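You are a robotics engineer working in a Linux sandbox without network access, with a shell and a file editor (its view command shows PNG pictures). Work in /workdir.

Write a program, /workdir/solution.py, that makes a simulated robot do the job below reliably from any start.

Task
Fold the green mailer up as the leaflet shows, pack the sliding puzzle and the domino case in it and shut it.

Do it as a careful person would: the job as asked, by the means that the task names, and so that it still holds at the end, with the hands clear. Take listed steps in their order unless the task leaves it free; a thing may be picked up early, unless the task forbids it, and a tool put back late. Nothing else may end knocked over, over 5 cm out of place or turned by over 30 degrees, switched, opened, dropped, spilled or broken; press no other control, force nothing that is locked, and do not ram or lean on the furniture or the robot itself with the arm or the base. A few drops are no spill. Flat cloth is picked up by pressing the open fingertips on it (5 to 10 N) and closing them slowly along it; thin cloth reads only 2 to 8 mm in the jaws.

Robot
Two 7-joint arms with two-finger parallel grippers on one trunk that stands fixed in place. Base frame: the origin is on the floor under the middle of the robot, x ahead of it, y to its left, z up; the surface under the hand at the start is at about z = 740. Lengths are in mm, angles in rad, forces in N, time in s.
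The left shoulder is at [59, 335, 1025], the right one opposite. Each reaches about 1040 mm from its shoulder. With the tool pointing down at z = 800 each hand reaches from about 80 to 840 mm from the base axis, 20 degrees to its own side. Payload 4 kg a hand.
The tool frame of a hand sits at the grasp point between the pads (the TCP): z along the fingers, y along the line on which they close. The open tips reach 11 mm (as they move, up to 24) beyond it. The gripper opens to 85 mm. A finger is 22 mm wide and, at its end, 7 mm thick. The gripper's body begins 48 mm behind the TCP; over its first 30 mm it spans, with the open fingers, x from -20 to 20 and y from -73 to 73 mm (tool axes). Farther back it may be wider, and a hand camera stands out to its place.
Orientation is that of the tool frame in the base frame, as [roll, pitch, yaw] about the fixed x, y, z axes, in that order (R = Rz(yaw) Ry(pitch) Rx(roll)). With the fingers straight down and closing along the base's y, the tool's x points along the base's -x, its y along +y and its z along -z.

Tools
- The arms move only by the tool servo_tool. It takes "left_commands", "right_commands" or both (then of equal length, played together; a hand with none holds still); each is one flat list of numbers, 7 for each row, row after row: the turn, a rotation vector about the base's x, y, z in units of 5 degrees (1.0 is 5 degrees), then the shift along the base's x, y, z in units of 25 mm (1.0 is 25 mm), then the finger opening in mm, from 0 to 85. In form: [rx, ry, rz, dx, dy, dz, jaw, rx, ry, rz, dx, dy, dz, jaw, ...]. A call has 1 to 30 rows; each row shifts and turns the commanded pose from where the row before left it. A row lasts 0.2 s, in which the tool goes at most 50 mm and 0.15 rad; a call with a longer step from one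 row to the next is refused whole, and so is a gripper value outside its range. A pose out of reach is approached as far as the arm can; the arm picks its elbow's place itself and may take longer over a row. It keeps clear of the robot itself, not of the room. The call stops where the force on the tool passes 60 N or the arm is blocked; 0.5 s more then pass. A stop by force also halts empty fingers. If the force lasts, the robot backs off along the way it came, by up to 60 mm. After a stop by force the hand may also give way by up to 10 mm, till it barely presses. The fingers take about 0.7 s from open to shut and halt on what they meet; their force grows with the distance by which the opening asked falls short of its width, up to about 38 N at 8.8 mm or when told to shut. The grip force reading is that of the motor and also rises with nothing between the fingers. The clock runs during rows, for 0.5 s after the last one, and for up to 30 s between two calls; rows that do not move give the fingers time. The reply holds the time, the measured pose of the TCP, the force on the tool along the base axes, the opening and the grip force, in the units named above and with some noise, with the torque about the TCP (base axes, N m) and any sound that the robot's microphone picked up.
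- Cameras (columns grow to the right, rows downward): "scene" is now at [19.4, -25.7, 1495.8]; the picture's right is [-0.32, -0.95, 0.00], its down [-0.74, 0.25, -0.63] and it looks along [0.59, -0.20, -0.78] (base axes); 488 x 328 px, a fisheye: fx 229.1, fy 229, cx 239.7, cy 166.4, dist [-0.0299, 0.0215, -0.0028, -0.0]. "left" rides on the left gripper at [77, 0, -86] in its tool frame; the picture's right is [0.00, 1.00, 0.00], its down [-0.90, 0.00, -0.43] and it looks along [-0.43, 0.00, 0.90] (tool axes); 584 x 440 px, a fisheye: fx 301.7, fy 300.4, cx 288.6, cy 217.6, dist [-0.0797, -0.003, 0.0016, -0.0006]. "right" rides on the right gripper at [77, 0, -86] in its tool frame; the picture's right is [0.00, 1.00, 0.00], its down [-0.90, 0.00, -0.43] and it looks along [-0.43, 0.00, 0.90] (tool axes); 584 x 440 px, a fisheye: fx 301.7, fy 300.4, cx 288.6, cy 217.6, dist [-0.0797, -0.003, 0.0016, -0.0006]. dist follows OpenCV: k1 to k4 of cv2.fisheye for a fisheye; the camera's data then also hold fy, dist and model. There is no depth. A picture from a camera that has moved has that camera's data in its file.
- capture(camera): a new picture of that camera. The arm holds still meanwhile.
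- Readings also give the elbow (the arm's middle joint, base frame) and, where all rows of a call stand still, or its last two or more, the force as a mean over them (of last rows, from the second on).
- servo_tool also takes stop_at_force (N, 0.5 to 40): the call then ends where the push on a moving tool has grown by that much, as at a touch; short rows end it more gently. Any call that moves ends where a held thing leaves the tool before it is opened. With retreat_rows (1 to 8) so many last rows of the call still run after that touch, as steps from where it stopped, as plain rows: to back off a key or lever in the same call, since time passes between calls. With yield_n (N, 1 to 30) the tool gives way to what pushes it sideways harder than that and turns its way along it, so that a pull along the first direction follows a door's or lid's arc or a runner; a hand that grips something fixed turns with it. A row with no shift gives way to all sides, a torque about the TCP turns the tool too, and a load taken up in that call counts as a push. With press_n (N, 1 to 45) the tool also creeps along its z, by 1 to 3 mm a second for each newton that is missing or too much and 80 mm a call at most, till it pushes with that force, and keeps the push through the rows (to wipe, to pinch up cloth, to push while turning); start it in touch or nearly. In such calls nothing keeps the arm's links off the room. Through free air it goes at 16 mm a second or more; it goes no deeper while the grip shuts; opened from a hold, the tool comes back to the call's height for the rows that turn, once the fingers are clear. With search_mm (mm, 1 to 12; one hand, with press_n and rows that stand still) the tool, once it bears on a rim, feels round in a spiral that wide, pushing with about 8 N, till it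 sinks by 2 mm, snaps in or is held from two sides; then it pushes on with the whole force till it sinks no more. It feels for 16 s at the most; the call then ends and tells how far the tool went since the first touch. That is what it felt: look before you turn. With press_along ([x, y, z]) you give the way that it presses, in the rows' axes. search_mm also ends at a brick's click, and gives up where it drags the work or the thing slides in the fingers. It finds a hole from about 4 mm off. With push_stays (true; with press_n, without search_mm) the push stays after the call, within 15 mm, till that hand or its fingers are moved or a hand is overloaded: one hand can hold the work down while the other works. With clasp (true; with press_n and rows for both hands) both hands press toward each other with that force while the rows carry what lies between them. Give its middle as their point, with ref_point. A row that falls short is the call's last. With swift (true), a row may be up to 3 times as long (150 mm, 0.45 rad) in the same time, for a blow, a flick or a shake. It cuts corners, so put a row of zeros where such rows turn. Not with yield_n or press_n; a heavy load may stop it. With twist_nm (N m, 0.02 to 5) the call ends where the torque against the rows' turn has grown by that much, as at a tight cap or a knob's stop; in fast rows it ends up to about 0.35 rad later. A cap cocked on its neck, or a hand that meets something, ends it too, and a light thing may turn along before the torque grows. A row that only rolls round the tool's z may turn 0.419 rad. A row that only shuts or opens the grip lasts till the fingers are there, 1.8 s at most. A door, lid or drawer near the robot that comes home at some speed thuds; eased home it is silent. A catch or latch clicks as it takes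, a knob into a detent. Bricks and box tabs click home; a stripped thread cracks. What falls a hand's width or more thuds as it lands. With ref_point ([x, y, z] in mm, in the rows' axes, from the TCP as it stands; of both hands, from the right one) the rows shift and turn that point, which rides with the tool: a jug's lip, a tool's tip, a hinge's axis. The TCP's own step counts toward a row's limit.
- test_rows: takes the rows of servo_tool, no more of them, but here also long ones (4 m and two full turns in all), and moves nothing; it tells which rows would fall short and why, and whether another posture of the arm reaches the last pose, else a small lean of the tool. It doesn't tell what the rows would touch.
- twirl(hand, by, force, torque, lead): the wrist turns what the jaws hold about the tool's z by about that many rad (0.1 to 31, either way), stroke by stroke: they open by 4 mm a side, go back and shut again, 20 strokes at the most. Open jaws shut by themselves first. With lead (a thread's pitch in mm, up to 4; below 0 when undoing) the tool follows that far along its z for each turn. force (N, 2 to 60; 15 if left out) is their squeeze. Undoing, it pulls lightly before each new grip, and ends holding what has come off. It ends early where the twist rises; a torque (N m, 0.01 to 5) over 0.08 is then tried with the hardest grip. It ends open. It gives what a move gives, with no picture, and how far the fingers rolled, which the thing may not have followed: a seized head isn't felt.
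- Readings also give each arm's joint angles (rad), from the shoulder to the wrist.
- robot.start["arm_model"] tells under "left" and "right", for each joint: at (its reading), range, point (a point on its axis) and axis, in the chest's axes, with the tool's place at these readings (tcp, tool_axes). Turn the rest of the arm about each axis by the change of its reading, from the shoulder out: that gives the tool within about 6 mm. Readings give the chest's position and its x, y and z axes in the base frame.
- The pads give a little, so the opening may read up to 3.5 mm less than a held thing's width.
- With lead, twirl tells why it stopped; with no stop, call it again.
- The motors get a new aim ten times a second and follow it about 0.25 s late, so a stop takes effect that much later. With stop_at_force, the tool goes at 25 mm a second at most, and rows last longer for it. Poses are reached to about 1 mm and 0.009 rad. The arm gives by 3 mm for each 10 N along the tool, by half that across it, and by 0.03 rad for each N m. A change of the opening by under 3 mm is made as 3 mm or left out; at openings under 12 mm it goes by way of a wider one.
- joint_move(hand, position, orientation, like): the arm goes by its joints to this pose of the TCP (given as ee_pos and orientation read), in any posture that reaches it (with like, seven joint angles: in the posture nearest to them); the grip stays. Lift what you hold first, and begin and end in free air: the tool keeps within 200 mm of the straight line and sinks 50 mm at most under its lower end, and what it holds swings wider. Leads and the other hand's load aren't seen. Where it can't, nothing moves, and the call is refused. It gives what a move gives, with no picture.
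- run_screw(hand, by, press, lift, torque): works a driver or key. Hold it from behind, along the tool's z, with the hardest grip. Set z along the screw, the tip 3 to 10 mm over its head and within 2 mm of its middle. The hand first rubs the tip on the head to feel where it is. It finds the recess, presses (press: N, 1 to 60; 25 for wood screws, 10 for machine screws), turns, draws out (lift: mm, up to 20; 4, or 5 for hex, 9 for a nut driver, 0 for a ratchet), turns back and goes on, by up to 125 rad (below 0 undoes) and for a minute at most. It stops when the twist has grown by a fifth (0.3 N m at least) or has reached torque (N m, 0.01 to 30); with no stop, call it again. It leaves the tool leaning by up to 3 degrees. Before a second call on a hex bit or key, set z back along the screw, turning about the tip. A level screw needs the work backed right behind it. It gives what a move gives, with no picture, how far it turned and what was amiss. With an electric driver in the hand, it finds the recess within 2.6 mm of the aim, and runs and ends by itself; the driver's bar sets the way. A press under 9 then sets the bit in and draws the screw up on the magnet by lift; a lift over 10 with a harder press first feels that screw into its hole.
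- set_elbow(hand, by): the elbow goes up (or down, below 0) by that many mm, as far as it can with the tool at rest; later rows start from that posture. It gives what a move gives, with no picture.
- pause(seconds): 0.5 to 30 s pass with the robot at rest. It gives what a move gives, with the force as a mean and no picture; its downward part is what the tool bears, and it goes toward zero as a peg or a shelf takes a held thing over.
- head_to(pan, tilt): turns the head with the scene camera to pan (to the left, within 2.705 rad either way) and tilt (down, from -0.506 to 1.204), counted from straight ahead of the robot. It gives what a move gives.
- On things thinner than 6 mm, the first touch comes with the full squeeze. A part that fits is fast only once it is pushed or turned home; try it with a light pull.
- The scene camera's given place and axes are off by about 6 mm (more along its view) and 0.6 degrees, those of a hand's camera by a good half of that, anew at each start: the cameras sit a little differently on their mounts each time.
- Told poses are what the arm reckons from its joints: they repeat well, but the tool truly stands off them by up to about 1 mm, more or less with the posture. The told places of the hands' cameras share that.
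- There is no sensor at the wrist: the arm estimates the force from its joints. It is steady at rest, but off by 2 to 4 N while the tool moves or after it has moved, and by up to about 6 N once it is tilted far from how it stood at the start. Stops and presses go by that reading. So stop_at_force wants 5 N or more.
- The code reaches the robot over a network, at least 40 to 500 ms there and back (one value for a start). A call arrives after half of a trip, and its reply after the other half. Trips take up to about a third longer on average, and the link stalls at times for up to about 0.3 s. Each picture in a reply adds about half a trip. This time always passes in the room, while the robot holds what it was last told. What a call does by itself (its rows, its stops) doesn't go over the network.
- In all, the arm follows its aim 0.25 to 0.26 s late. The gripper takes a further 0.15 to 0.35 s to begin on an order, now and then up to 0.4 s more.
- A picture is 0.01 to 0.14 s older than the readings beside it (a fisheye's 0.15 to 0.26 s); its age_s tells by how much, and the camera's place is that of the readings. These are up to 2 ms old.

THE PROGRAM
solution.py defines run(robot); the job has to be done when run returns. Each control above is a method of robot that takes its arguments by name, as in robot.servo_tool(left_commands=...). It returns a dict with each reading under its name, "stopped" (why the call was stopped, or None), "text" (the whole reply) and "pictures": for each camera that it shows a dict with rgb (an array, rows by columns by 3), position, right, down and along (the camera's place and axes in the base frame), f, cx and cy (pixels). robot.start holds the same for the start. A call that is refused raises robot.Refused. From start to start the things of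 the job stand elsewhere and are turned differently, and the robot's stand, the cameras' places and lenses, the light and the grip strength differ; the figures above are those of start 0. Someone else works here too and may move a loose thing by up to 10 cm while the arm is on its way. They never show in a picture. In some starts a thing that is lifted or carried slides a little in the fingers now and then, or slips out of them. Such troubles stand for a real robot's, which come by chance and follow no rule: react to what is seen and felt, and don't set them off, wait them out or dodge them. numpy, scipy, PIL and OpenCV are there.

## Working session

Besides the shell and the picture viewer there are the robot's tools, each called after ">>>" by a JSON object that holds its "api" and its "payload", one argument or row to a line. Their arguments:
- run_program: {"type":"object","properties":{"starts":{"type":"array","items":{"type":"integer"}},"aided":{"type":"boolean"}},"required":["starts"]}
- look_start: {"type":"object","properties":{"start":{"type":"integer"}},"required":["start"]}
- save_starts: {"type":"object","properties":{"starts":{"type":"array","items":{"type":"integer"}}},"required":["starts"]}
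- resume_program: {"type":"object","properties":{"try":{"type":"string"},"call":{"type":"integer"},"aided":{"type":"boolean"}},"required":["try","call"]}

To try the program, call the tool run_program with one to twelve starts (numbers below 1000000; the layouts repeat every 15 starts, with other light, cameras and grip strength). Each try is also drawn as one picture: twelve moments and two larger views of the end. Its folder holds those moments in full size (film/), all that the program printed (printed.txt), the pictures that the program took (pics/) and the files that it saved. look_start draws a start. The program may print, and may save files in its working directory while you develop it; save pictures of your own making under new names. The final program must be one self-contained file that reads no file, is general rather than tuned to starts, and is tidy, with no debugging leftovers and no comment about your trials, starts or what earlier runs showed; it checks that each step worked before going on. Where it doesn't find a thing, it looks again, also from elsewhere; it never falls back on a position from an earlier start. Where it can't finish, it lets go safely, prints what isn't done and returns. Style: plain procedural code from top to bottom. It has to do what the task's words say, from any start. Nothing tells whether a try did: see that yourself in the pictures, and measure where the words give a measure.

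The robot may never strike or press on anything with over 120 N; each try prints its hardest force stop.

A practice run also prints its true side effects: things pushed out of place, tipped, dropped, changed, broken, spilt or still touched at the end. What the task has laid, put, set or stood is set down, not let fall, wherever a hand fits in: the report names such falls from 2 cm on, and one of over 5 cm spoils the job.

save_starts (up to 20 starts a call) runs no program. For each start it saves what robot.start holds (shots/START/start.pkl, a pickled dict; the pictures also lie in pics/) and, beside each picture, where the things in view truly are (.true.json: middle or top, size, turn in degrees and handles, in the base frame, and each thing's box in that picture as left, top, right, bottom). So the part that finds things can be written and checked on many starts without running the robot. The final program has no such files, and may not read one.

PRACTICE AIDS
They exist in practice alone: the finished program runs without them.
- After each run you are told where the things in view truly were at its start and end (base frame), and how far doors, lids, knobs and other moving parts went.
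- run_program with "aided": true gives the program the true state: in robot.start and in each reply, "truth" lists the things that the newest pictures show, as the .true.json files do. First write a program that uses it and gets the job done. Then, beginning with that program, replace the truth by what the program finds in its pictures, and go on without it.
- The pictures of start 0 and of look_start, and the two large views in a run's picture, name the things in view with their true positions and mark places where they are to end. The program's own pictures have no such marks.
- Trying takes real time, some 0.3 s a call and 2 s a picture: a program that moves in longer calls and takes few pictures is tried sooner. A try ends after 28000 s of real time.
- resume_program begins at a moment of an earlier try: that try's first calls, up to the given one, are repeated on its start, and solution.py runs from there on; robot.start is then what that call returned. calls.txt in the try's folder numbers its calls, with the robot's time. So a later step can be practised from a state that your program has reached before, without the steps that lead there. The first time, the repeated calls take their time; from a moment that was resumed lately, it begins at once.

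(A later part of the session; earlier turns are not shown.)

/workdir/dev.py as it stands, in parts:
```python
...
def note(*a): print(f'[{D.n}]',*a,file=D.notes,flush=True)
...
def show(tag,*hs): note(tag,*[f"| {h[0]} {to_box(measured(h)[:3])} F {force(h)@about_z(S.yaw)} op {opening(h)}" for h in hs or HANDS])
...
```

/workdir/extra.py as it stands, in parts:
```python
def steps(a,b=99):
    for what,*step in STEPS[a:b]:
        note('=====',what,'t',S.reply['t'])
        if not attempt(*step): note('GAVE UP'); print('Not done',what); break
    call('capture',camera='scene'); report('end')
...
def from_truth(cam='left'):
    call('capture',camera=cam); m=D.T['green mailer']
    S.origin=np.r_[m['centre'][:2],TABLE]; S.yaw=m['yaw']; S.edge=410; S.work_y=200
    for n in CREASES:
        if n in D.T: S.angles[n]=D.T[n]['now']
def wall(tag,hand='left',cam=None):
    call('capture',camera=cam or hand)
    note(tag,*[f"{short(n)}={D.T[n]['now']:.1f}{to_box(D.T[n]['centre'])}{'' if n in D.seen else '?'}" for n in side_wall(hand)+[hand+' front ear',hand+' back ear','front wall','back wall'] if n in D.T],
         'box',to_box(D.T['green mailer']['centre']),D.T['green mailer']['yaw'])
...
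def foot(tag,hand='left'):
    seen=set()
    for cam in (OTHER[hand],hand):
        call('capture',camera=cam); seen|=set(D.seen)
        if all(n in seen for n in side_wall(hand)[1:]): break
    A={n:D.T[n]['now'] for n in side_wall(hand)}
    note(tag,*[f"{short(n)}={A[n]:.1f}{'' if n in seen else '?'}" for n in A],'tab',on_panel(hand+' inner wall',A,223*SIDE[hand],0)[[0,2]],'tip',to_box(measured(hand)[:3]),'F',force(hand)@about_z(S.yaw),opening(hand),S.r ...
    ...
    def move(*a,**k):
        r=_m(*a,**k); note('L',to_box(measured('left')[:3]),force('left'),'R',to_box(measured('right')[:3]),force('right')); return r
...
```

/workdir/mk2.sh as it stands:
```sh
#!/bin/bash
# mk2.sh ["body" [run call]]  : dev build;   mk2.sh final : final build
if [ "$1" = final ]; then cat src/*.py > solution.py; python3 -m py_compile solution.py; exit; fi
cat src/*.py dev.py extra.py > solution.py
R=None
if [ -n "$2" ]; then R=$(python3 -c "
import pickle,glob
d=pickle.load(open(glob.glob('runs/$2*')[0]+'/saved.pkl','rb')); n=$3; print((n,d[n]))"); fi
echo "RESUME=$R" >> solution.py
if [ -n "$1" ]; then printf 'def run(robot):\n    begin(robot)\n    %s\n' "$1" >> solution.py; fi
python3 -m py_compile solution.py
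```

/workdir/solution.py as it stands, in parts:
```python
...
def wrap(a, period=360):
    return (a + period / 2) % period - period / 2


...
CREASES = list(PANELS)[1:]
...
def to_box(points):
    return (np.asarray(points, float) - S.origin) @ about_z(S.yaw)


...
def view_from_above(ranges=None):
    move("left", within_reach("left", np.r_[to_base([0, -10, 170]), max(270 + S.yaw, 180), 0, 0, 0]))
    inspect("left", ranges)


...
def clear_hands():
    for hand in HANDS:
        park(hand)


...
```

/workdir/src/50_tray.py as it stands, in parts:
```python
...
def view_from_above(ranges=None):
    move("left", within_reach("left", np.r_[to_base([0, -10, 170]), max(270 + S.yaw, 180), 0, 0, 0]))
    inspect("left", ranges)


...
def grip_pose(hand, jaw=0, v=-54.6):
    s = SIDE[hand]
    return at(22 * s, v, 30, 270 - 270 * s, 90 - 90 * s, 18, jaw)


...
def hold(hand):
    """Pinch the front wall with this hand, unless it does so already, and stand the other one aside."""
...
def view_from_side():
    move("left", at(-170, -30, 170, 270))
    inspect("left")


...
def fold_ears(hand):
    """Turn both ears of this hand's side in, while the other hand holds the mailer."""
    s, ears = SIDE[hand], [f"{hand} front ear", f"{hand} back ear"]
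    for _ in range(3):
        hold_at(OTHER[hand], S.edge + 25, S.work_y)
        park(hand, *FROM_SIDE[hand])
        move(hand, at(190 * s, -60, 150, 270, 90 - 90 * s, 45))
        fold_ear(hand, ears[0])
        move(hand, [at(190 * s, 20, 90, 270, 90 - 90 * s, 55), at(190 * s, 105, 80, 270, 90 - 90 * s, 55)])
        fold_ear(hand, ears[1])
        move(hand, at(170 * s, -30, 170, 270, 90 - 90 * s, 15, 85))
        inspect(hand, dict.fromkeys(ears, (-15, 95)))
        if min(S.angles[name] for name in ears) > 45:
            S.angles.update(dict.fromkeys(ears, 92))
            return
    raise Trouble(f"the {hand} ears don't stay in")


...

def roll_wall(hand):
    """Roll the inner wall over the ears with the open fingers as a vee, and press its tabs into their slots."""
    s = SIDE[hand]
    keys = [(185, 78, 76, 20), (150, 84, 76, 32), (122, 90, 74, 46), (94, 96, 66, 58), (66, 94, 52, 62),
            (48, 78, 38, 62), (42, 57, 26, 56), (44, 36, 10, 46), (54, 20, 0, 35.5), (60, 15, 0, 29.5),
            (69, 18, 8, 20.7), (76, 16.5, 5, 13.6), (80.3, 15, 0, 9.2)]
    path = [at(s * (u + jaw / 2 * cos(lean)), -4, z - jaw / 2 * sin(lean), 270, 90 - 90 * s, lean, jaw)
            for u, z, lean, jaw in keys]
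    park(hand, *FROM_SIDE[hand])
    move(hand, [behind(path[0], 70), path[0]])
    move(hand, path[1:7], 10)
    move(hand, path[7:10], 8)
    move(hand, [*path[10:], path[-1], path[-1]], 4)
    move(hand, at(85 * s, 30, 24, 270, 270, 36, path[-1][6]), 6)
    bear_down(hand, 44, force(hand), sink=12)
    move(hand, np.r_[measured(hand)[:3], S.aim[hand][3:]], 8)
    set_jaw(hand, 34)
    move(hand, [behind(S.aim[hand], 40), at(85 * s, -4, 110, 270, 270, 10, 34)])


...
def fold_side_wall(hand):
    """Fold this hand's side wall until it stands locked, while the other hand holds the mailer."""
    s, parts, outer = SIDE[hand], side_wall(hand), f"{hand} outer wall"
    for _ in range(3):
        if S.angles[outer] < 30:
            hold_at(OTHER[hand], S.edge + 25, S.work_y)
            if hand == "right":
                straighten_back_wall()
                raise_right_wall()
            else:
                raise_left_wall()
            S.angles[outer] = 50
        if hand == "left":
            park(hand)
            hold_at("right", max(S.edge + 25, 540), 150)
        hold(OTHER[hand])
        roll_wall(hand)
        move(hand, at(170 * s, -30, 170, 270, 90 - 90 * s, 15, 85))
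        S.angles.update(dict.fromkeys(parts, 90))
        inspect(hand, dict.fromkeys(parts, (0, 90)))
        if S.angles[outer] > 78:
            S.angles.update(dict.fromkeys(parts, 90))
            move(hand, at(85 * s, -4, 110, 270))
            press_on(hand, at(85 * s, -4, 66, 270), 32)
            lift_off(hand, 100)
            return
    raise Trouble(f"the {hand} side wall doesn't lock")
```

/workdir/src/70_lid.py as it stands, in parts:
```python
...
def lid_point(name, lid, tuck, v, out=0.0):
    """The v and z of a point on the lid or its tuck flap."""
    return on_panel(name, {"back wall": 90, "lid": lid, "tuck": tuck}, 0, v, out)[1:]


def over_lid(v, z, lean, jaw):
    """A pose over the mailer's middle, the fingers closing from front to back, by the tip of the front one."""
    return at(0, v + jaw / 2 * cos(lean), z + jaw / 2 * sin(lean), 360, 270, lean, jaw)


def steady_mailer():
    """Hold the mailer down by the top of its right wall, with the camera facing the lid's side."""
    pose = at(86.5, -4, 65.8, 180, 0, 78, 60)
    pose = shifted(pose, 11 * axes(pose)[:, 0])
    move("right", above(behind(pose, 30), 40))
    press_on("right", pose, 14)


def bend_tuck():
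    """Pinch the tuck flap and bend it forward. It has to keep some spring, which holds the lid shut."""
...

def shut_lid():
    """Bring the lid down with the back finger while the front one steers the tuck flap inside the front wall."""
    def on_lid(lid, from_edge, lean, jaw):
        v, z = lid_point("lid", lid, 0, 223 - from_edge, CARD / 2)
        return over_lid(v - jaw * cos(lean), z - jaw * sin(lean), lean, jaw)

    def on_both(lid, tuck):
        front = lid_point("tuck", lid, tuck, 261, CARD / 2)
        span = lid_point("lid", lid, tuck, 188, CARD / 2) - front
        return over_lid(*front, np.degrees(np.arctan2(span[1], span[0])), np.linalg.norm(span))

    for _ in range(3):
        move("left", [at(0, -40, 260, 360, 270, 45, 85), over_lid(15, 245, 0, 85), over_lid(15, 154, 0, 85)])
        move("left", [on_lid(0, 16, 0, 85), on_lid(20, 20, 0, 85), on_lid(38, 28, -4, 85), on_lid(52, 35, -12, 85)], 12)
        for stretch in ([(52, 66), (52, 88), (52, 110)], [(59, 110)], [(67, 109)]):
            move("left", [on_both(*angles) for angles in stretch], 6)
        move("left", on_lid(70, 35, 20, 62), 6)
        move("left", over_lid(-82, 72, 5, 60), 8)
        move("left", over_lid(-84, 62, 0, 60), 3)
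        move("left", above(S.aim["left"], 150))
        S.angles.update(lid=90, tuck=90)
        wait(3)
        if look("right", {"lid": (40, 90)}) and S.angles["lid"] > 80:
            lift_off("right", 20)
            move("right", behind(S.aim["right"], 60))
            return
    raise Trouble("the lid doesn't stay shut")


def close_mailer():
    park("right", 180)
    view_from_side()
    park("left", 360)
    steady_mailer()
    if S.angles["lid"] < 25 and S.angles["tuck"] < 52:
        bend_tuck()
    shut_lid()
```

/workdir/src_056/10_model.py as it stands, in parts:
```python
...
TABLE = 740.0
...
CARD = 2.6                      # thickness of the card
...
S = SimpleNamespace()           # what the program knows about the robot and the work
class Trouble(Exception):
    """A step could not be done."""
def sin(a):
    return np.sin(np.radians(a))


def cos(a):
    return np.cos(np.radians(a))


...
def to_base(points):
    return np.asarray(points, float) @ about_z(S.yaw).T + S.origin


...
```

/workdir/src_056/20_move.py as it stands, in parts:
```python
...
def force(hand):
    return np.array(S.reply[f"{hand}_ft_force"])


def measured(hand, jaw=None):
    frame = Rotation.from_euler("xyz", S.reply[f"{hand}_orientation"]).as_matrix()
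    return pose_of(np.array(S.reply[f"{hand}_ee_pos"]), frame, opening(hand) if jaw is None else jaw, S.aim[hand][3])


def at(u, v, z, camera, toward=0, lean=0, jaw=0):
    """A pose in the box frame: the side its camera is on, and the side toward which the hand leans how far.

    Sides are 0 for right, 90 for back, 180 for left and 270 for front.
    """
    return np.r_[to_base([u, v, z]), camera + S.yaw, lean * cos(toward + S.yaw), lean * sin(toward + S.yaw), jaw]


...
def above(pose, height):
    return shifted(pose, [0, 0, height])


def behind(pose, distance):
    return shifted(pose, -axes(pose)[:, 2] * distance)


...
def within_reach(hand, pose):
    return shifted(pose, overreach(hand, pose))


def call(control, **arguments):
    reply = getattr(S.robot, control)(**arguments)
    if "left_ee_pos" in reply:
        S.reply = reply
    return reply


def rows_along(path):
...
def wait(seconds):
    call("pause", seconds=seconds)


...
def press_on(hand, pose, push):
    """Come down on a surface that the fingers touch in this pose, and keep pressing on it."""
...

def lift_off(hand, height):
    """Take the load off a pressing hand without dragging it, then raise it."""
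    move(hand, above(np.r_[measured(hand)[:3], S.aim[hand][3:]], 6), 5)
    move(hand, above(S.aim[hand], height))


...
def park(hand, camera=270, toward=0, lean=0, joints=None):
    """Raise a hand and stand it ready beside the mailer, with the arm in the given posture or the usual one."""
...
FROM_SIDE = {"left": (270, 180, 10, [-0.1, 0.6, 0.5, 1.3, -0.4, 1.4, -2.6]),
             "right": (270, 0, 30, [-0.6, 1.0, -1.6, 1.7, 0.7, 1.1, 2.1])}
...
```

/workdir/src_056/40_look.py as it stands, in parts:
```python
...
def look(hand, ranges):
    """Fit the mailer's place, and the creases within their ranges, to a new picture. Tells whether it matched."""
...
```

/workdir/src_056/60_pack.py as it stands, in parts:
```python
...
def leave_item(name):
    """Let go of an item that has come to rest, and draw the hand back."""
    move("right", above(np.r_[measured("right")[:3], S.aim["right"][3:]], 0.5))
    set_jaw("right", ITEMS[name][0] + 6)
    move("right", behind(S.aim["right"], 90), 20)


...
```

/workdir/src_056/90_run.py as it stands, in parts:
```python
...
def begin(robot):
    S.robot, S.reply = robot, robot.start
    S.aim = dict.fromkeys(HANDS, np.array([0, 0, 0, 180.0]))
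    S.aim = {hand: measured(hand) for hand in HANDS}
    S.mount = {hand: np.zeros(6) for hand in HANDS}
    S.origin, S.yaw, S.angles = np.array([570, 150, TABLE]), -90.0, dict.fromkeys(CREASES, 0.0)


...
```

```bash
cd /workdir && ls src && python3 - <<'E'
import glob
def rep(a,b):
    fs=[f for f in glob.glob('src/*.py') if a in open(f).read()]
    assert len(fs)==1,(a,fs); s=open(fs[0]).read(); assert s.count(a)==1; open(fs[0],'w').write(s.replace(a,b))
rep('''        S.reply = reply
    return reply
''','''        S.reply = reply
    S.clicks += reply["text"].count("click")
    return reply
''')
rep('''    S.robot, S.reply = robot, robot.start
''','''    S.robot, S.reply, S.clicks = robot, robot.start, 0
''')
rep('''def lift_off(hand, height):
    """Take the load off a pressing hand without dragging it, then raise it."""
    move(hand, above(np.r_[measured(hand)[:3], S.aim[hand][3:]], 6), 5)
''','''def unloaded_pose(hand):
    """The pose in which a pressing hand stays where it is and presses no more."""
    return np.r_[measured(hand)[:3], S.aim[hand][3:]]


def lift_off(hand, height):
    """Take the load off a pressing hand without dragging it, then raise it."""
    move(hand, above(unloaded_pose(hand), 6), 5)
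''')
rep('''    move("right", above(np.r_[measured("right")[:3], S.aim["right"][3:]], 0.5))
''','''    move("right", above(unloaded_pose("right"), 0.5))
''')
rep('''def roll_wall(hand):
''','''def seat_tabs(hand):
    """Press on the top of a wall that is between the fingers, until both of its tabs have clicked into their slots.

    A squeeze brings tabs that stand short over the slots, but they only slide down in a light hold.
    """
    light, unloaded = S.aim[hand][6], force(hand)
    bear_down(hand, 44, unloaded, sink=12)
    for _ in range(3):
        if S.clicks >= 2:
            break
        move(hand, unloaded_pose(hand), 8)
        set_jaw(hand, 0)
        bear_down(hand, 25, unloaded, sink=12)
        set_jaw(hand, light)
        bear_down(hand, 44, unloaded, sink=12)
    move(hand, unloaded_pose(hand), 8)


def roll_wall(hand):
''')
rep('''    park(hand, *FROM_SIDE[hand])
    move(hand, [behind(path[0], 70), path[0]])
    move(hand, path[1:7], 10)
''','''    park(hand, *FROM_SIDE[hand])
    move(hand, [behind(path[0], 70), path[0]])
    S.clicks = 0
    move(hand, path[1:7], 10)
''')
rep('''    bear_down(hand, 44, force(hand), sink=12)
    move(hand, np.r_[measured(hand)[:3], S.aim[hand][3:]], 8)
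    set_jaw(hand, 34)
''','''    seat_tabs(hand)
    set_jaw(hand, 34)
''')
rep('''            press_on(hand, at(85 * s, -4, 66, 270), 32)
            lift_off(hand, 100)
            return
''','''            press_on(hand, at(85 * s, -4, 66, 270), 32)
            seated = S.clicks >= 2 or measured(hand)[2] < TABLE + 66.4      # it stands higher on tabs that are out
            lift_off(hand, 100)
            if seated:
                return
''')
s=open('src/70_lid.py').read()
a=s.index('def shut_lid'); 
s=s[:a]+'''def shut_lid():
    """Bring the lid down with the back finger while the front one steers the tuck flap inside the front wall.

    Tells whether it is shut. It leaves off where the lid catches and drags the mailer, and the hand on it, along.
    """
    def on_lid(lid, from_edge, lean, jaw):
        v, z = lid_point("lid", lid, 0, 223 - from_edge, CARD / 2)
        return over_lid(v - jaw * cos(lean), z - jaw * sin(lean), lean, jaw)

    def on_both(lid, tuck):
        front = lid_point("tuck", lid, tuck, 261, CARD / 2)
        span = lid_point("lid", lid, tuck, 188, CARD / 2) - front
        return over_lid(*front, np.degrees(np.arctan2(span[1], span[0])), np.linalg.norm(span))

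    stretches = [([on_lid(0, 16, 0, 85), on_lid(20, 20, 0, 85)], 12), (on_lid(38, 28, -4, 85), 12),
                 (on_lid(52, 35, -12, 85), 12), ([on_both(52, tuck) for tuck in (66, 88, 110)], 6),
                 (on_both(59, 110), 6), (on_both(67, 109), 6), (on_lid(70, 35, 20, 62), 6),
                 (over_lid(-82, 72, 5, 60), 8), (over_lid(-84, 62, 0, 60), 3)]
    move("left", [at(0, -40, 260, 360, 270, 45, 85), over_lid(15, 245, 0, 85), over_lid(15, 154, 0, 85)])
    holder = measured("right")[:3]
    for poses, step in stretches:
        move("left", poses, step)
        if np.linalg.norm(measured("right")[:3] - holder) > 3:
            lift_off("left", 120)
            return False
    move("left", above(S.aim["left"], 150))
    S.angles.update(lid=90, tuck=90)
    wait(3)
    return look("right", {"lid": (40, 90)}) and S.angles["lid"] > 80


def close_mailer():
    park("right", 180)
    view_from_side()
    if S.origin[0] < S.edge + 50:
        raise Trouble("the mailer stands too near the table's edge to push on its lid")
    park("left", 360)
    steady_mailer()
    if S.angles["lid"] < 25 and S.angles["tuck"] < 52:
        bend_tuck()
    shut = shut_lid()
    lift_off("right", 20)
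    move("right", behind(S.aim["right"], 60))
    if not shut:
        raise Trouble("the lid doesn't shut")


'''
open('src/70_lid.py','w').write(s)
rep('''    move("left", within_reach("left", np.r_[to_base([0, -10, 170]), max(270 + S.yaw, 180), 0, 0, 0]))
''','''    height = 230 if S.angles["tuck"] > 30 else 170
    move("left", within_reach("left", np.r_[to_base([0, -10, height]), max(270 + S.yaw, 180), 0, 0, 0]))
''')
E
tail -c 200 src_056/70_lid.py | cat -A | tail -4
cat >> extra.py <<'E'
def t5():
    from_truth('right'); S.aim['right']=grip_pose('right'); hand='left'; s=-1
    S.aim[hand]=at(85 * s, 30, 24, 270, 270, 36, 9.2); foot('lean')
    global set_jaw, bear_down
    _s,_b=set_jaw,bear_down
    def set_jaw(h,j): _s(h,j); foot(f'jaw {j}')
    def bear_down(h,p,*a,**k): _b(h,p,*a,**k); foot(f'bear {p}')
    seat_tabs(hand); note('clicks',S.clicks)
    set_jaw(hand, 34); set_jaw,bear_down=_s,_b
    move(hand, [behind(S.aim[hand], 40), at(85 * s, -4, 110, 270, 270, 10, 34)])
    move(hand, at(85 * s, -4, 110, 270)); press_on(hand, at(85 * s, -4, 66, 270), 32); show('top',hand); lift_off(hand,100); foot('end')
E
./mk2.sh "t5()"
```

```text
10_model.py
20_move.py
30_see.py
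35_items.py
40_look.py
50_tray.py
60_pack.py
70_lid.py
90_run.py
        bend_tuck()$
    shut_lid()$
$
$
```

>>> {"api": "resume_program", "payload": {
  "try": "056_start10050",
  "call": 246,
  "aided": true
}}

```text
start 10050: the program ran to its end; ended at 704 s after 37 calls; force stops 0; side effects: order box front is still touched; picture: runs/060_start10050/film.png
truly, at the start (base frame, mm): green mailer middle [533.0, 84.0, 741.0], turned -123.0 degrees; sliding puzzle middle [554.0, -200.0, 754.0], turned 170.0 degrees; green mailer inside top [536.0, 82.0, 743.0], turned -123.0 degrees; domino case middle [528.0, -302.0, 754.0], turned 163.0 degrees; green mailer left front ear middle [521.0, 221.0, 741.0], turned to -0.0 degrees (shut 90.0, open 0.0); green mailer front wall middle [461.0, 131.0, 741.0], turned to 0.0 degrees (shut 90.0, open 0.0); green mailer left outer wall middle [598.0, 184.0, 741.0], turned to -0.0 degrees (shut 90.0, open 0.0); green mailer left wall top middle [617.0, 214.0, 741.0], turned to 0.0 degrees (shut 90.0, open 0.0); green mailer left inner wall middle [636.0, 242.0, 741.0], turned to 0.0 degrees (shut 90.0, open 0.0); green mailer left back ear middle [663.0, 129.0, 741.0], turned to 0.0 degrees (shut 90.0, open 0.0); green mailer back wall middle [605.0, 37.0, 741.0], turned to -0.0 degrees (shut 90.0, open 0.0); green mailer right front ear middle [402.0, 39.0, 741.0], turned to -0.0 degrees (shut 90.0, open 0.0); green mailer right inner wall middle [430.0, -75.0, 741.0], turned to 0.0 degrees (shut 90.0, open 0.0); order board middle [540.0, -253.0, 742.0], turned 166.0 degrees; green mailer right wall top middle [448.0, -46.0, 741.0], turned to 0.0 degrees (shut 90.0, open 0.0); green mailer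 right outer wall middle [467.0, -17.0, 741.0], turned to -0.0 degrees (shut 90.0, open 0.0)
truly, at the end (base frame, mm): green mailer middle [540.0, 149.0, 742.0], turned -90.0 degrees; sliding puzzle middle [554.0, -200.0, 754.0], turned 170.0 degrees; green mailer inside top [544.0, 149.0, 743.0], turned -90.0 degrees; domino case middle [528.0, -302.0, 754.0], turned 163.0 degrees; green mailer front wall middle [486.0, 149.0, 773.0], turned to 90.3 degrees (shut 90.0, open 0.0); green mailer right inner wall middle [539.0, 67.0, 773.0], turned to 86.5 degrees (shut 90.0, open 0.0); green mailer right wall top middle [539.0, 64.0, 805.0], turned to 92.8 degrees (shut 90.0, open 0.0); green mailer right outer wall middle [539.0, 60.0, 773.0], turned to 89.6 degrees (shut 90.0, open 0.0); green mailer right back ear middle [570.0, 63.0, 772.0], turned to 89.5 degrees (shut 90.0, open 0.0); green mailer left lid wing middle [596.0, 249.0, 858.0], turned to 1.2 degrees (shut 90.0, open 0.0); green mailer tuck flap middle [597.0, 149.0, 938.0], turned to -0.0 degrees (shut 90.0, open 0.0); green mailer back wall middle [595.0, 148.0, 773.0], turned to 89.4 degrees (shut 90.0, open 0.0); green mailer left front ear middle [510.0, 234.0, 771.0], turned to 89.5 degrees (shut 90.0, open 0.0); green mailer left inner wall middle [540.0, 230.0, 773.0], turned to 85.7 degrees (shut 90.0, open 0.0); green mailer left wall top middle [540.0, 234.0, 804.0], turned to 93.7 degrees (shut 90.0, open 0.0); green mailer lid middle [596.0, 148.0, 858.0], turned to -0.4 degrees (shut 90.0, open 0.0)
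truly, parts that move: green mailer left front ear turns from 90 (shut) to 0 (open) degrees: -0 at the start, -0 to 89.5 on the way, 89.5 at the end; green mailer front wall turns from 90 (shut) to 0 (open) degrees: 0 at the start, 0 to 91.1 on the way, 90.3 at the end; green mailer left outer wall turns from 90 (shut) to 0 (open) degrees: -0 at the start, -0 to 90 on the way, 89.6 at the end; green mailer left wall top turns from 90 (shut) to 0 (open) degrees: 0 at the start, 0 to 94.9 on the way, 93.7 at the end; green mailer left inner wall turns from 90 (shut) to 0 (open) degrees: 0 at the start, 0 to 109.6 on the way, 85.7 at the end; green mailer left back ear turns from 90 (shut) to 0 (open) degrees: 0 at the start, 0 to 89.5 on the way, 89.5 at the end; green mailer back wall turns from 90 (shut) to 0 (open) degrees: -0 at the start, -0 to 89.4 on the way, 89.4 at the end; green mailer right front ear turns from 90 (shut) to 0 (open) degrees: -0 at the start, -0 to -0 on the way, -0 at the end
```

```bash
cd /workdir && cat runs/060_start10050/notes.txt
```

```text
[2] lean low=89.8 lwt=69.5 liw=108.7 tab [-80.    1.9] tip [-84.8  18.8  23.9] F [ 2.2 -4.3  1.6] 10.8 2.7
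[10] bear 44 low=89.8 lwt=69.8 liw=108.6 tab [-80.2   1.8] tip [-84.6  22.1  14.9] F [ 1.8 -5.3 44. ] 11.2 3.1
[13] jaw 0 low=90.0 lwt=70.5 liw=109.6 tab [-82.1   1.7] tip [-87.6  14.8  15.8] F [-1.8  0.3  4.8] 9.2 13.8
[16]   ! bear_down heard: click, click
[17] bear 25 low=89.7 lwt=80.3 liw=100.0 tab [-82.    0.6] tip [-87.4  15.6  14.4] F [ 1.8 -5.2 26.8] 9.6 14.6
[19] jaw 9.2 low=89.6 lwt=90.1 liw=90.3 tab [-82.   -0.5] tip [-87.4  15.1  13. ] F [ 1.9 -5.7 24.9] 9.6 1.4
[23] bear 44 low=89.6 lwt=94.9 liw=85.5 tab [-82.1  -1. ] tip [-87.3  15.6  12.5] F [ 1.4 -5.8 44.8] 10.0 0.8
[24] clicks 2
[26] jaw 34 low=89.6 lwt=94.9 liw=85.5 tab [-82.1  -1. ] tip [-88.9   9.5  15.1] F [-0.4  2.1  4.5] 34.4 0.0
[34] top | l [-85.8 -11.7  65. ] F [-0.1 -5.7 34.1] op 0.0
[37] end low=89.6? lwt=93.7 liw=85.7 tab [-80.9  -0.9] tip [-87.  -19.6 171.3] F [ 0.7 -2.  -1. ] 0.0 15.3
```

```bash
cd /workdir && ls -d runs/06* && grep -n "def seat_tabs\|S.clicks\|def shut_lid" src/*.py
cat >> extra.py <<'E'
def t6():
    from_truth('right')
    S.angles.update(dict.fromkeys(CREASES,90.0)); S.angles.update({'lid':-6,'tuck':67,'left wing':94,'right wing':94})
    S.aim['left']=measured('left',40); S.aim['left'][3]=wrap(S.aim['left'][3]-270)+270
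    S.aim['right']=measured('right',60); S.aim['right'][3]=wrap(S.aim['right'][3]-90)+90; S.aim['right'][2]-=9
    global move
    _m=move
    def move(*a,**k):
        r=_m(*a,**k); note('L',to_box(measured('left')[:3]),force('left'),'R',to_box(measured('right')[:3]),force('right')); return r
    note('shut',shut_lid()); move=_m
    lift_off("right", 20); move("right", behind(S.aim["right"], 60))
    clear_hands(); view_from_above(dict.fromkeys(['lid','tuck'],(0,95)))
    steps(12)
E
./mk2.sh "t6()"
```

```text
runs/060_start10050
src/20_move.py:85:    S.clicks += reply["text"].count("click")
src/50_tray.py:297:def seat_tabs(hand):
src/50_tray.py:305:        if S.clicks >= 2:
src/50_tray.py:325:    S.clicks = 0
src/50_tray.py:363:            seated = S.clicks >= 2 or measured(hand)[2] < TABLE + 66.4      # it stands higher on tabs that are out
src/70_lid.py:70:def shut_lid():
src/90_run.py:4:    S.robot, S.reply, S.clicks = robot, robot.start, 0
```

>>> {"api": "resume_program", "payload": {
  "try": "056_start10050",
  "call": 400,
  "aided": true
}}

```text
start 10050: the program ran to its end; ended at 1191 s after 83 calls; force stops 0; side effects: none; picture: runs/061_start10050/film.png
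truly, at the start (base frame, mm): green mailer middle [533.0, 84.0, 741.0], turned -123.0 degrees; sliding puzzle middle [554.0, -200.0, 754.0], turned 170.0 degrees; green mailer inside top [536.0, 82.0, 743.0], turned -123.0 degrees; domino case middle [528.0, -302.0, 754.0], turned 163.0 degrees; green mailer left front ear middle [521.0, 221.0, 741.0], turned to -0.0 degrees (shut 90.0, open 0.0); green mailer front wall middle [461.0, 131.0, 741.0], turned to 0.0 degrees (shut 90.0, open 0.0); green mailer left outer wall middle [598.0, 184.0, 741.0], turned to -0.0 degrees (shut 90.0, open 0.0); green mailer left wall top middle [617.0, 214.0, 741.0], turned to 0.0 degrees (shut 90.0, open 0.0); green mailer left inner wall middle [636.0, 242.0, 741.0], turned to 0.0 degrees (shut 90.0, open 0.0); green mailer left back ear middle [663.0, 129.0, 741.0], turned to 0.0 degrees (shut 90.0, open 0.0); green mailer back wall middle [605.0, 37.0, 741.0], turned to -0.0 degrees (shut 90.0, open 0.0); green mailer right front ear middle [402.0, 39.0, 741.0], turned to -0.0 degrees (shut 90.0, open 0.0); green mailer right inner wall middle [430.0, -75.0, 741.0], turned to 0.0 degrees (shut 90.0, open 0.0); order board middle [540.0, -253.0, 742.0], turned 166.0 degrees; green mailer right wall top middle [448.0, -46.0, 741.0], turned to 0.0 degrees (shut 90.0, open 0.0); green mailer right outer wall middle [467.0, -17.0, 741.0], turned to -0.0 degrees (shut 90.0, open 0.0)
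truly, at the end (base frame, mm): green mailer middle [545.0, 166.0, 741.0], turned -76.0 degrees; sliding puzzle middle [563.0, 131.0, 752.0], turned -75.0 degrees; green mailer inside top [549.0, 167.0, 743.0], turned -76.0 degrees; domino case middle [541.0, 190.0, 752.0], turned -75.0 degrees; green mailer right lid wing middle [586.0, 99.0, 854.0], turned to 93.8 degrees (shut 90.0, open 0.0); green mailer tuck flap middle [557.0, 170.0, 918.0], turned to 63.3 degrees (shut 90.0, open 0.0); green mailer right wall top middle [566.0, 84.0, 804.0], turned to 92.7 degrees (shut 90.0, open 0.0); green mailer lid middle [590.0, 178.0, 857.0], turned to 6.3 degrees (shut 90.0, open 0.0); green mailer right outer wall middle [567.0, 81.0, 773.0], turned to 89.6 degrees (shut 90.0, open 0.0); green mailer right inner wall middle [565.0, 87.0, 773.0], turned to 86.6 degrees (shut 90.0, open 0.0); green mailer front wall middle [492.0, 153.0, 773.0], turned to 90.0 degrees (shut 90.0, open 0.0); green mailer back wall middle [597.0, 180.0, 773.0], turned to 91.2 degrees (shut 90.0, open 0.0); green mailer left lid wing middle [549.0, 245.0, 854.0], turned to 94.5 degrees (shut 90.0, open 0.0); green mailer left wall top middle [513.0, 288.0, 795.0], turned to 48.6 degrees (shut 90.0, open 0.0); green mailer left inner wall middle [521.0, 258.0, 803.0], turned to 69.3 degrees (shut 90.0, open 0.0); green mailer left front ear middle [494.0, 240.0, 772.0], turned to 92.0 degrees (shut 90.0, open 0.0)
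truly, parts that move: green mailer left front ear turns from 90 (shut) to 0 (open) degrees: -0 at the start, -0 to 92 on the way, 92 at the end; green mailer front wall turns from 90 (shut) to 0 (open) degrees: 0 at the start, 0 to 90.6 on the way, 90 at the end; green mailer left outer wall turns from 90 (shut) to 0 (open) degrees: -0 at the start, -0 to 89.8 on the way, 52.5 at the end; green mailer left wall top turns from 90 (shut) to 0 (open) degrees: 0 at the start, 0 to 70.5 on the way, 48.6 at the end; green mailer left inner wall turns from 90 (shut) to 0 (open) degrees: 0 at the start, 0 to 108.5 on the way, 69.3 at the end; green mailer left back ear turns from 90 (shut) to 0 (open) degrees: 0 at the start, 0 to 90 on the way, 90 at the end; green mailer back wall turns from 90 (shut) to 0 (open) degrees: -0 at the start, -0 to 91.2 on the way, 91.2 at the end; green mailer right front ear turns from 90 (shut) to 0 (open) degrees: -0 at the start, -0 to -0 on the way, -0 at the end
Trouble: the right hand met nothing to press on
Trouble: the right hand met nothing to press on
Trouble: the right hand met nothing to press on
Not done shut the lid
```

```bash
cd /workdir && cat $(ls -d runs/06*_start10050 | tail -1)/notes.txt | cut -c1-230
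```

```text
[2] L [  0.2  56.7 153.6] [-0.5  0.1 -0.3] R [84.8 -4.9 75.1] [ 1.6 -2.  16.6]
[3] L [  0.3 -14.8 146.2] [ 3.9 -0.2  0.8] R [84.7 -4.9 75.1] [ 1.8 -1.6 16.6]
[4] L [ -1.9 -29.2 136.9] [6.6 1.5 9.9] R [85.  -7.5 74.5] [ 0.3 -4.2 15.7]
[5] L [ -3.3 -35.3 126.9] [ 4.3  5.7 15.6] R [85.2 -8.8 73.9] [-2.1 -4.2 16.3]
[6] L [ -5.  -35.  132.6] [ 2.7  0.9 -1. ] R [84.5 -8.7 74. ] [-2.3 -2.8 15.9]
[7] L [ -2.9 -35.8 252.5] [-0.8 -0.2  0.4] R [84.4 -8.4 74. ] [-2.2 -2.2 15.9]
[7] shut False
[16] view_from_above>inspect l True 0.23 [546.3 158.1] -75.4 err [ 7.  -0.5] -0.4 fw=90/90 bw=89/91 lid=9/6 tuck=64/63 lfe=90/92 lbe=90/90 low=90 lwt=90 liw=90/69 lw=94/94 rfe=90 rbe=90 row=92/90 rwt=90/93 riw=90/87 rw=94/94
[16] ===== shut the lid t 1048.3
[20] view_from_side>inspect l True 0.73 [546.  156.1] -75.6 err [ 8.9 -1.3] -0.6 fw=88/90 bw=86/91 lid=9/6 tuck=67/63 lfe=90/92 lbe=90/90 low=90/52 lwt=90/49 liw=90/69 lw=94/94 rfe=90 rbe=90 row=85 rwt=90/93 riw=90 rw=93/94
[28] TROUBLE the right hand met nothing to press on ['attempt:1357', 'close_mailer:1312', 'steady_mailer:1251', 'press_on:276']
[28] left [-0.829, 0.471, -0.838, 1.555, 0.36, 1.276, 1.258] [480.8 449.1 980.  284.4   0.    0.    0. ]
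[28] right [-0.232, 1.543, -0.901, 1.175, -0.482, 0.981, 2.152] [562.5  72.6 802.6 104.4  19.5 -75.5  60. ]
[40] view_from_above>inspect l True 0.76 [541.7 162.5] -75.1 err [ 1.6 -3.8] -0.1 fw=86/90 bw=87/91 lid=10/6 tuck=47/63 lfe=90/92 lbe=90/90 low=89 lwt=90 liw=90/69 lw=94/94 rfe=90 rbe=90 row=86/90 rwt=90/93 riw=90/87 rw=91/94
[44] view_from_side>inspect l True 0.77 [545.8 157.5] -75.7 err [ 7.5 -1.1] -0.7 fw=87/90 bw=87/91 lid=9/6 tuck=46/63 lfe=90/92 lbe=90/90 low=89/52 lwt=90/49 liw=90/69 lw=94/94 rfe=90 rbe=90 row=83 rwt=90/93 riw=90 rw=89/94
[52] TROUBLE the right hand met nothing to press on ['attempt:1357', 'close_mailer:1312', 'steady_mailer:1251', 'press_on:276']
[52] left [-0.819, 0.466, -0.813, 1.55, 0.347, 1.278, 1.283] [481.2 450.6 980.  284.3   0.    0.    0. ]
[52] right [-0.23, 1.539, -0.901, 1.176, -0.487, 0.974, 2.154] [563.3  74.6 802.6 104.3  19.3 -75.6  60. ]
[64] view_from_above>inspect l True 0.77 [541.6 162.8] -75.1 err [ 1.3 -3.8] -0.1 fw=86/90 bw=88/91 lid=8/6 tuck=50/63 lfe=90/92 lbe=90/90 low=89 lwt=90 liw=90/69 lw=93/94 rfe=91 rbe=90 row=86/90 rwt=91/93 riw=90/87 rw=89/94
[68] view_from_side>inspect l True 0.77 [545.7 157.5] -75.6 err [ 7.4 -1.2] -0.6 fw=87/90 bw=88/91 lid=7/6 tuck=47/63 lfe=90/92 lbe=90/90 low=89/52 lwt=90/49 liw=90/69 lw=93/94 rfe=91 rbe=90 row=82 rwt=91/93 riw=90 rw=87/94
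[76] TROUBLE the right hand met nothing to press on ['attempt:1357', 'close_mailer:1312', 'steady_mailer:1251', 'press_on:276']
[76] left [-0.817, 0.466, -0.812, 1.552, 0.347, 1.278, 1.281] [480.9 450.6 980.  284.4   0.    0.    0. ]
[76] right [-0.227, 1.536, -0.894, 1.183, -0.496, 0.967, 2.161] [562.3  76.1 802.6 104.4  19.4 -75.6  60. ]
[82] GAVE UP
[83] end [545.7 157.5] -75.6 err [ 8.4 -1.4] 0.4 fw=87/90 bw=88/91 lid=7/6 tuck=47/63 lfe=90/92 lbe=90 low=89 lwt=90/49 liw=90/69 lw=93/94 rfe=91 rbe=90 row=82/90 rwt=91/93 riw=90/87 rw=87/94
```

```bash
cd /workdir && ./mk2.sh final && cp solution.py final_062.py && rm -rf src_062 && cp -r src src_062 && awk 'length>120{print FILENAME": "FNR}' solution.py; python3 -m pyflakes solution.py 2>&1 | head; grep -n "truth\|pickle\|open(\|note(" solution.py; diff final_056.py solution.py | grep -c '^[<>]'; sed -n '/^def fold_side_wall/,/^# ----/p' solution.py | tail -16
python3 -c "
print([(s,s%15) for s in (11010,12011,13012,14013,15014,16015,17016,18017,19018,20019)])"
```

```text
python3.13: No module named pyflakes
85
        roll_wall(hand)
        move(hand, at(170 * s, -30, 170, 270, 90 - 90 * s, 15, 85))
        S.angles.update(dict.fromkeys(parts, 90))
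        inspect(hand, dict.fromkeys(parts, (0, 90)))
        if S.angles[outer] > 78:
            S.angles.update(dict.fromkeys(parts, 90))
            move(hand, at(85 * s, -4, 110, 270))
            press_on(hand, at(85 * s, -4, 66, 270), 32)
            seated = S.clicks >= 2 or measured(hand)[2] < TABLE + 66.4      # it stands higher on tabs that are out
            lift_off(hand, 100)
            if seated:
                return
    raise Trouble(f"the {hand} side wall doesn't lock")


# ---------------------------------------------------------------- packing
[(11010, 0), (12011, 11), (13012, 7), (14013, 3), (15014, 14), (16015, 10), (17016, 6), (18017, 2), (19018, 13), (20019, 9)]
```

>>> {"api": "run_program", "payload": {
  "starts": [11010,12011,13012,14013,15014,16015,17016,18017,19018,20019],
  "aided": false
}}

```text
start 11010: the program ran to its end; ended at 1126 s after 422 calls; force stops 0; side effects: none; picture: runs/062_start11010/film.png
truly, at the start (base frame, mm): green mailer middle [533.0, 84.0, 741.0], turned -123.0 degrees; sliding puzzle middle [554.0, -200.0, 754.0], turned 170.0 degrees; green mailer inside top [536.0, 82.0, 743.0], turned -123.0 degrees; domino case middle [528.0, -302.0, 754.0], turned 163.0 degrees; order board middle [540.0, -253.0, 742.0], turned 166.0 degrees; green mailer front wall middle [461.0, 131.0, 741.0], turned to 0.0 degrees (shut 90.0, open 0.0); green mailer right inner wall middle [430.0, -75.0, 741.0], turned to 0.0 degrees (shut 90.0, open 0.0); green mailer right front ear middle [402.0, 39.0, 741.0], turned to -0.0 degrees (shut 90.0, open 0.0); green mailer left front ear middle [521.0, 221.0, 741.0], turned to -0.0 degrees (shut 90.0, open 0.0); green mailer right wall top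 middle [448.0, -46.0, 741.0], turned to 0.0 degrees (shut 90.0, open 0.0); green mailer right back ear middle [544.0, -54.0, 741.0], turned to 0.0 degrees (shut 90.0, open 0.0); green mailer right lid wing middle [621.0, -93.0, 741.0], turned to 0.0 degrees (shut 90.0, open 0.0); green mailer right outer wall middle [467.0, -17.0, 741.0], turned to -0.0 degrees (shut 90.0, open 0.0); green mailer left outer wall middle [598.0, 184.0, 741.0], turned to -0.0 degrees (shut 90.0, open 0.0); green mailer left wall top middle [617.0, 214.0, 741.0], turned to 0.0 degrees (shut 90.0, open 0.0); green mailer back wall middle [605.0, 37.0, 741.0], turned to -0.0 degrees (shut 90.0, open 0.0)
truly, at the end (base frame, mm): green mailer middle [570.0, 161.0, 741.0], turned -88.0 degrees; sliding puzzle middle [581.0, 128.0, 752.0], turned -87.0 degrees; green mailer inside top [574.0, 161.0, 743.0], turned -88.0 degrees; domino case middle [575.0, 196.0, 752.0], turned -87.0 degrees; order board middle [539.0, -254.0, 742.0], turned 168.0 degrees; green mailer right wall top middle [573.0, 76.0, 804.0], turned to 92.8 degrees (shut 90.0, open 0.0); green mailer left wall top middle [567.0, 246.0, 804.0], turned to 93.6 degrees (shut 90.0, open 0.0); green mailer right outer wall middle [573.0, 72.0, 773.0], turned to 89.6 degrees (shut 90.0, open 0.0); green mailer left outer wall middle [567.0, 249.0, 773.0], turned to 89.6 degrees (shut 90.0, open 0.0); green mailer right lid wing middle [574.0, 86.0, 779.0], turned to 94.2 degrees (shut 90.0, open 0.0); green mailer right inner wall middle [573.0, 80.0, 773.0], turned to 86.6 degrees (shut 90.0, open 0.0); green mailer left inner wall middle [567.0, 242.0, 773.0], turned to 85.8 degrees (shut 90.0, open 0.0); green mailer left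 lid wing middle [569.0, 236.0, 779.0], turned to 95.5 degrees (shut 90.0, open 0.0); green mailer lid middle [571.0, 161.0, 802.0], turned to 91.1 degrees (shut 90.0, open 0.0); green mailer back wall middle [624.0, 163.0, 773.0], turned to 91.1 degrees (shut 90.0, open 0.0); green mailer tuck flap middle [518.0, 159.0, 772.0], turned to 88.5 degrees (shut 90.0, open 0.0)
truly, parts that move: green mailer front wall turns from 90 (shut) to 0 (open) degrees: 0 at the start, 0 to 145.1 on the way, 89.3 at the end; green mailer right inner wall turns from 90 (shut) to 0 (open) degrees: 0 at the start, -0.1 to 115.6 on the way, 86.6 at the end; green mailer right front ear turns from 90 (shut) to 0 (open) degrees: -0 at the start, -24.4 to 165.3 on the way, 89.6 at the end; green mailer left front ear turns from 90 (shut) to 0 (open) degrees: -0 at the start, -24.4 to 161.9 on the way, 89.5 at the end; green mailer right wall top turns from 90 (shut) to 0 (open) degrees: 0 at the start, -0.1 to 94 on the way, 92.8 at the end; green mailer right back ear turns from 90 (shut) to 0 (open) degrees: 0 at the start, -13.2 to 157.7 on the way, 89.5 at the end; green mailer right lid wing turns from 90 (shut) to 0 (open) degrees: 0 at the start, 0 to 163.2 on the way, 94.2 at the end; green mailer right outer wall turns from 90 (shut) to 0 (open) degrees: -0 at the start, -0 to 90.5 on the way, 89.6 at the end
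The mailer is folded, packed and shut.

start 12011: the program ran to its end; ended at 1042 s after 421 calls; force stops 0; side effects: none; picture: runs/062_start12011/film.png
truly, at the start (base frame, mm): green mailer middle [519.0, 85.0, 741.0], turned -102.0 degrees; sliding puzzle middle [687.0, -239.0, 754.0], turned 12.0 degrees; green mailer inside top [523.0, 84.0, 743.0], turned -102.0 degrees; domino case middle [672.0, -135.0, 754.0], turned 5.0 degrees; green mailer right inner wall middle [481.0, -100.0, 741.0], turned to 0.0 degrees (shut 90.0, open 0.0); green mailer right wall top middle [488.0, -66.0, 741.0], turned to 0.0 degrees (shut 90.0, open 0.0); green mailer right outer wall middle [495.0, -32.0, 741.0], turned to -0.0 degrees (shut 90.0, open 0.0); green mailer right back ear middle [580.0, -39.0, 741.0], turned to 0.0 degrees (shut 90.0, open 0.0); green mailer front wall middle [435.0, 103.0, 741.0], turned to 0.0 degrees (shut 90.0, open 0.0); order board middle [679.0, -185.0, 742.0], turned 8.0 degrees; green mailer left front ear middle [458.0, 209.0, 741.0], turned to -0.0 degrees (shut 90.0, open 0.0); green mailer left outer wall middle [543.0, 203.0, 741.0], turned to -0.0 degrees (shut 90.0, open 0.0); green mailer right front ear middle [414.0, -4.0, 741.0], turned to -0.0 degrees (shut 90.0, open 0.0); green mailer right lid wing middle [666.0, -47.0, 741.0], turned to 0.0 degrees (shut 90.0, open 0.0); green mailer left wall top middle [550.0, 237.0, 741.0], turned to 0.0 degrees (shut 90.0, open 0.0); green mailer left inner wall middle [557.0, 270.0, 741.0], turned to 0.0 degrees (shut 90.0, open 0.0)
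truly, at the end (base frame, mm): green mailer middle [571.0, 162.0, 741.0], turned -88.0 degrees; sliding puzzle middle [577.0, 129.0, 752.0], turned 92.0 degrees; green mailer inside top [575.0, 163.0, 743.0], turned -88.0 degrees; domino case middle [575.0, 199.0, 752.0], turned 93.0 degrees; order board middle [680.0, -185.0, 742.0], turned 8.0 degrees; green mailer right wall top middle [575.0, 77.0, 804.0], turned to 92.2 degrees (shut 90.0, open 0.0); green mailer left wall top middle [567.0, 248.0, 804.0], turned to 93.6 degrees (shut 90.0, open 0.0); green mailer right outer wall middle [575.0, 74.0, 773.0], turned to 89.6 degrees (shut 90.0, open 0.0); green mailer left outer wall middle [567.0, 251.0, 773.0], turned to 89.6 degrees (shut 90.0, open 0.0); green mailer right inner wall middle [574.0, 81.0, 773.0], turned to 87.2 degrees (shut 90.0, open 0.0); green mailer right lid wing middle [575.0, 88.0, 779.0], turned to 95.0 degrees (shut 90.0, open 0.0); green mailer left inner wall middle [568.0, 244.0, 773.0], turned to 85.8 degrees (shut 90.0, open 0.0); green mailer left lid wing middle [569.0, 237.0, 779.0], turned to 94.8 degrees (shut 90.0, open 0.0); green mailer lid middle [571.0, 162.0, 802.0], turned to 91.3 degrees (shut 90.0, open 0.0); green mailer back wall middle [625.0, 165.0, 773.0], turned to 91.1 degrees (shut 90.0, open 0.0); green mailer tuck flap middle [519.0, 160.0, 772.0], turned to 88.3 degrees (shut 90.0, open 0.0)
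truly, parts that move: green mailer right inner wall turns from 90 (shut) to 0 (open) degrees: 0 at the start, 0 to 107.9 on the way, 87.2 at the end; green mailer right wall top turns from 90 (shut) to 0 (open) degrees: 0 at the start, 0 to 93.4 on the way, 92.2 at the end; green mailer right outer wall turns from 90 (shut) to 0 (open) degrees: -0 at the start, -0 to 90.5 on the way, 89.6 at the end; green mailer right back ear turns from 90 (shut) to 0 (open) degrees: 0 at the start, -12.7 to 159.4 on the way, 89.5 at the end; green mailer front wall turns from 90 (shut) to 0 (open) degrees: 0 at the start, 0 to 145 on the way, 89.3 at the end; green mailer left front ear turns from 90 (shut) to 0 (open) degrees: -0 at the start, -24.1 to 166.1 on the way, 89.5 at the end; green mailer left outer wall turns from 90 (shut) to 0 (open) degrees: -0 at the start, -0 to 90.4 on the way, 89.6 at the end; green mailer right front ear turns from 90 (shut) to 0 (open) degrees: -0 at the start, -24.1 to 161 on the way, 89.5 at the end
The mailer is folded, packed and shut.

start 13012: the program ran to its end; ended at 1262 s after 501 calls; force stops 0; side effects: none; picture: runs/062_start13012/film.png
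truly, at the start (base frame, mm): green mailer middle [541.0, 113.0, 741.0], turned -112.0 degrees; sliding puzzle middle [622.0, -147.0, 754.0], turned 113.0 degrees; green mailer inside top [545.0, 111.0, 743.0], turned -112.0 degrees; domino case middle [523.0, -181.0, 754.0], turned 106.0 degrees; green mailer left front ear middle [503.0, 245.0, 741.0], turned to -0.0 degrees (shut 90.0, open 0.0); green mailer left outer wall middle [586.0, 224.0, 741.0], turned to -0.0 degrees (shut 90.0, open 0.0); green mailer front wall middle [462.0, 145.0, 741.0], turned to 0.0 degrees (shut 90.0, open 0.0); green mailer left wall top middle [599.0, 257.0, 741.0], turned to 0.0 degrees (shut 90.0, open 0.0); green mailer left inner wall middle [611.0, 288.0, 741.0], turned to 0.0 degrees (shut 90.0, open 0.0); order board middle [570.0, -165.0, 742.0], turned 109.0 degrees; green mailer left back ear middle [660.0, 183.0, 741.0], turned to 0.0 degrees (shut 90.0, open 0.0); green mailer right inner wall middle [471.0, -63.0, 741.0], turned to 0.0 degrees (shut 90.0, open 0.0); green mailer right front ear middle [422.0, 43.0, 741.0], turned to -0.0 degrees (shut 90.0, open 0.0); green mailer back wall middle [621.0, 81.0, 741.0], turned to -0.0 degrees (shut 90.0, open 0.0); green mailer right wall top middle [484.0, -31.0, 741.0], turned to 0.0 degrees (shut 90.0, open 0.0); green mailer right outer wall middle [497.0, 1.0, 741.0], turned to -0.0 degrees (shut 90.0, open 0.0)
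truly, at the end (base frame, mm): green mailer middle [575.0, 160.0, 741.0], turned -90.0 degrees; sliding puzzle middle [582.0, 126.0, 752.0], turned 91.0 degrees; green mailer inside top [579.0, 160.0, 743.0], turned -90.0 degrees; domino case middle [579.0, 195.0, 752.0], turned 91.0 degrees; order board middle [568.0, -158.0, 742.0], turned 112.0 degrees; green mailer right wall top middle [576.0, 75.0, 804.0], turned to 92.7 degrees (shut 90.0, open 0.0); green mailer left wall top middle [574.0, 245.0, 804.0], turned to 92.9 degrees (shut 90.0, open 0.0); green mailer right outer wall middle [576.0, 71.0, 773.0], turned to 89.6 degrees (shut 90.0, open 0.0); green mailer left outer wall middle [574.0, 249.0, 773.0], turned to 89.6 degrees (shut 90.0, open 0.0); green mailer right inner wall middle [576.0, 79.0, 773.0], turned to 86.7 degrees (shut 90.0, open 0.0); green mailer right lid wing middle [577.0, 85.0, 779.0], turned to 94.5 degrees (shut 90.0, open 0.0); green mailer left inner wall middle [574.0, 241.0, 773.0], turned to 86.5 degrees (shut 90.0, open 0.0); green mailer left lid wing middle [575.0, 234.0, 779.0], turned to 96.3 degrees (shut 90.0, open 0.0); green mailer lid middle [575.0, 160.0, 802.0], turned to 91.2 degrees (shut 90.0, open 0.0); green mailer back wall middle [629.0, 160.0, 773.0], turned to 91.1 degrees (shut 90.0, open 0.0); green mailer tuck flap middle [523.0, 160.0, 772.0], turned to 88.4 degrees (shut 90.0, open 0.0)
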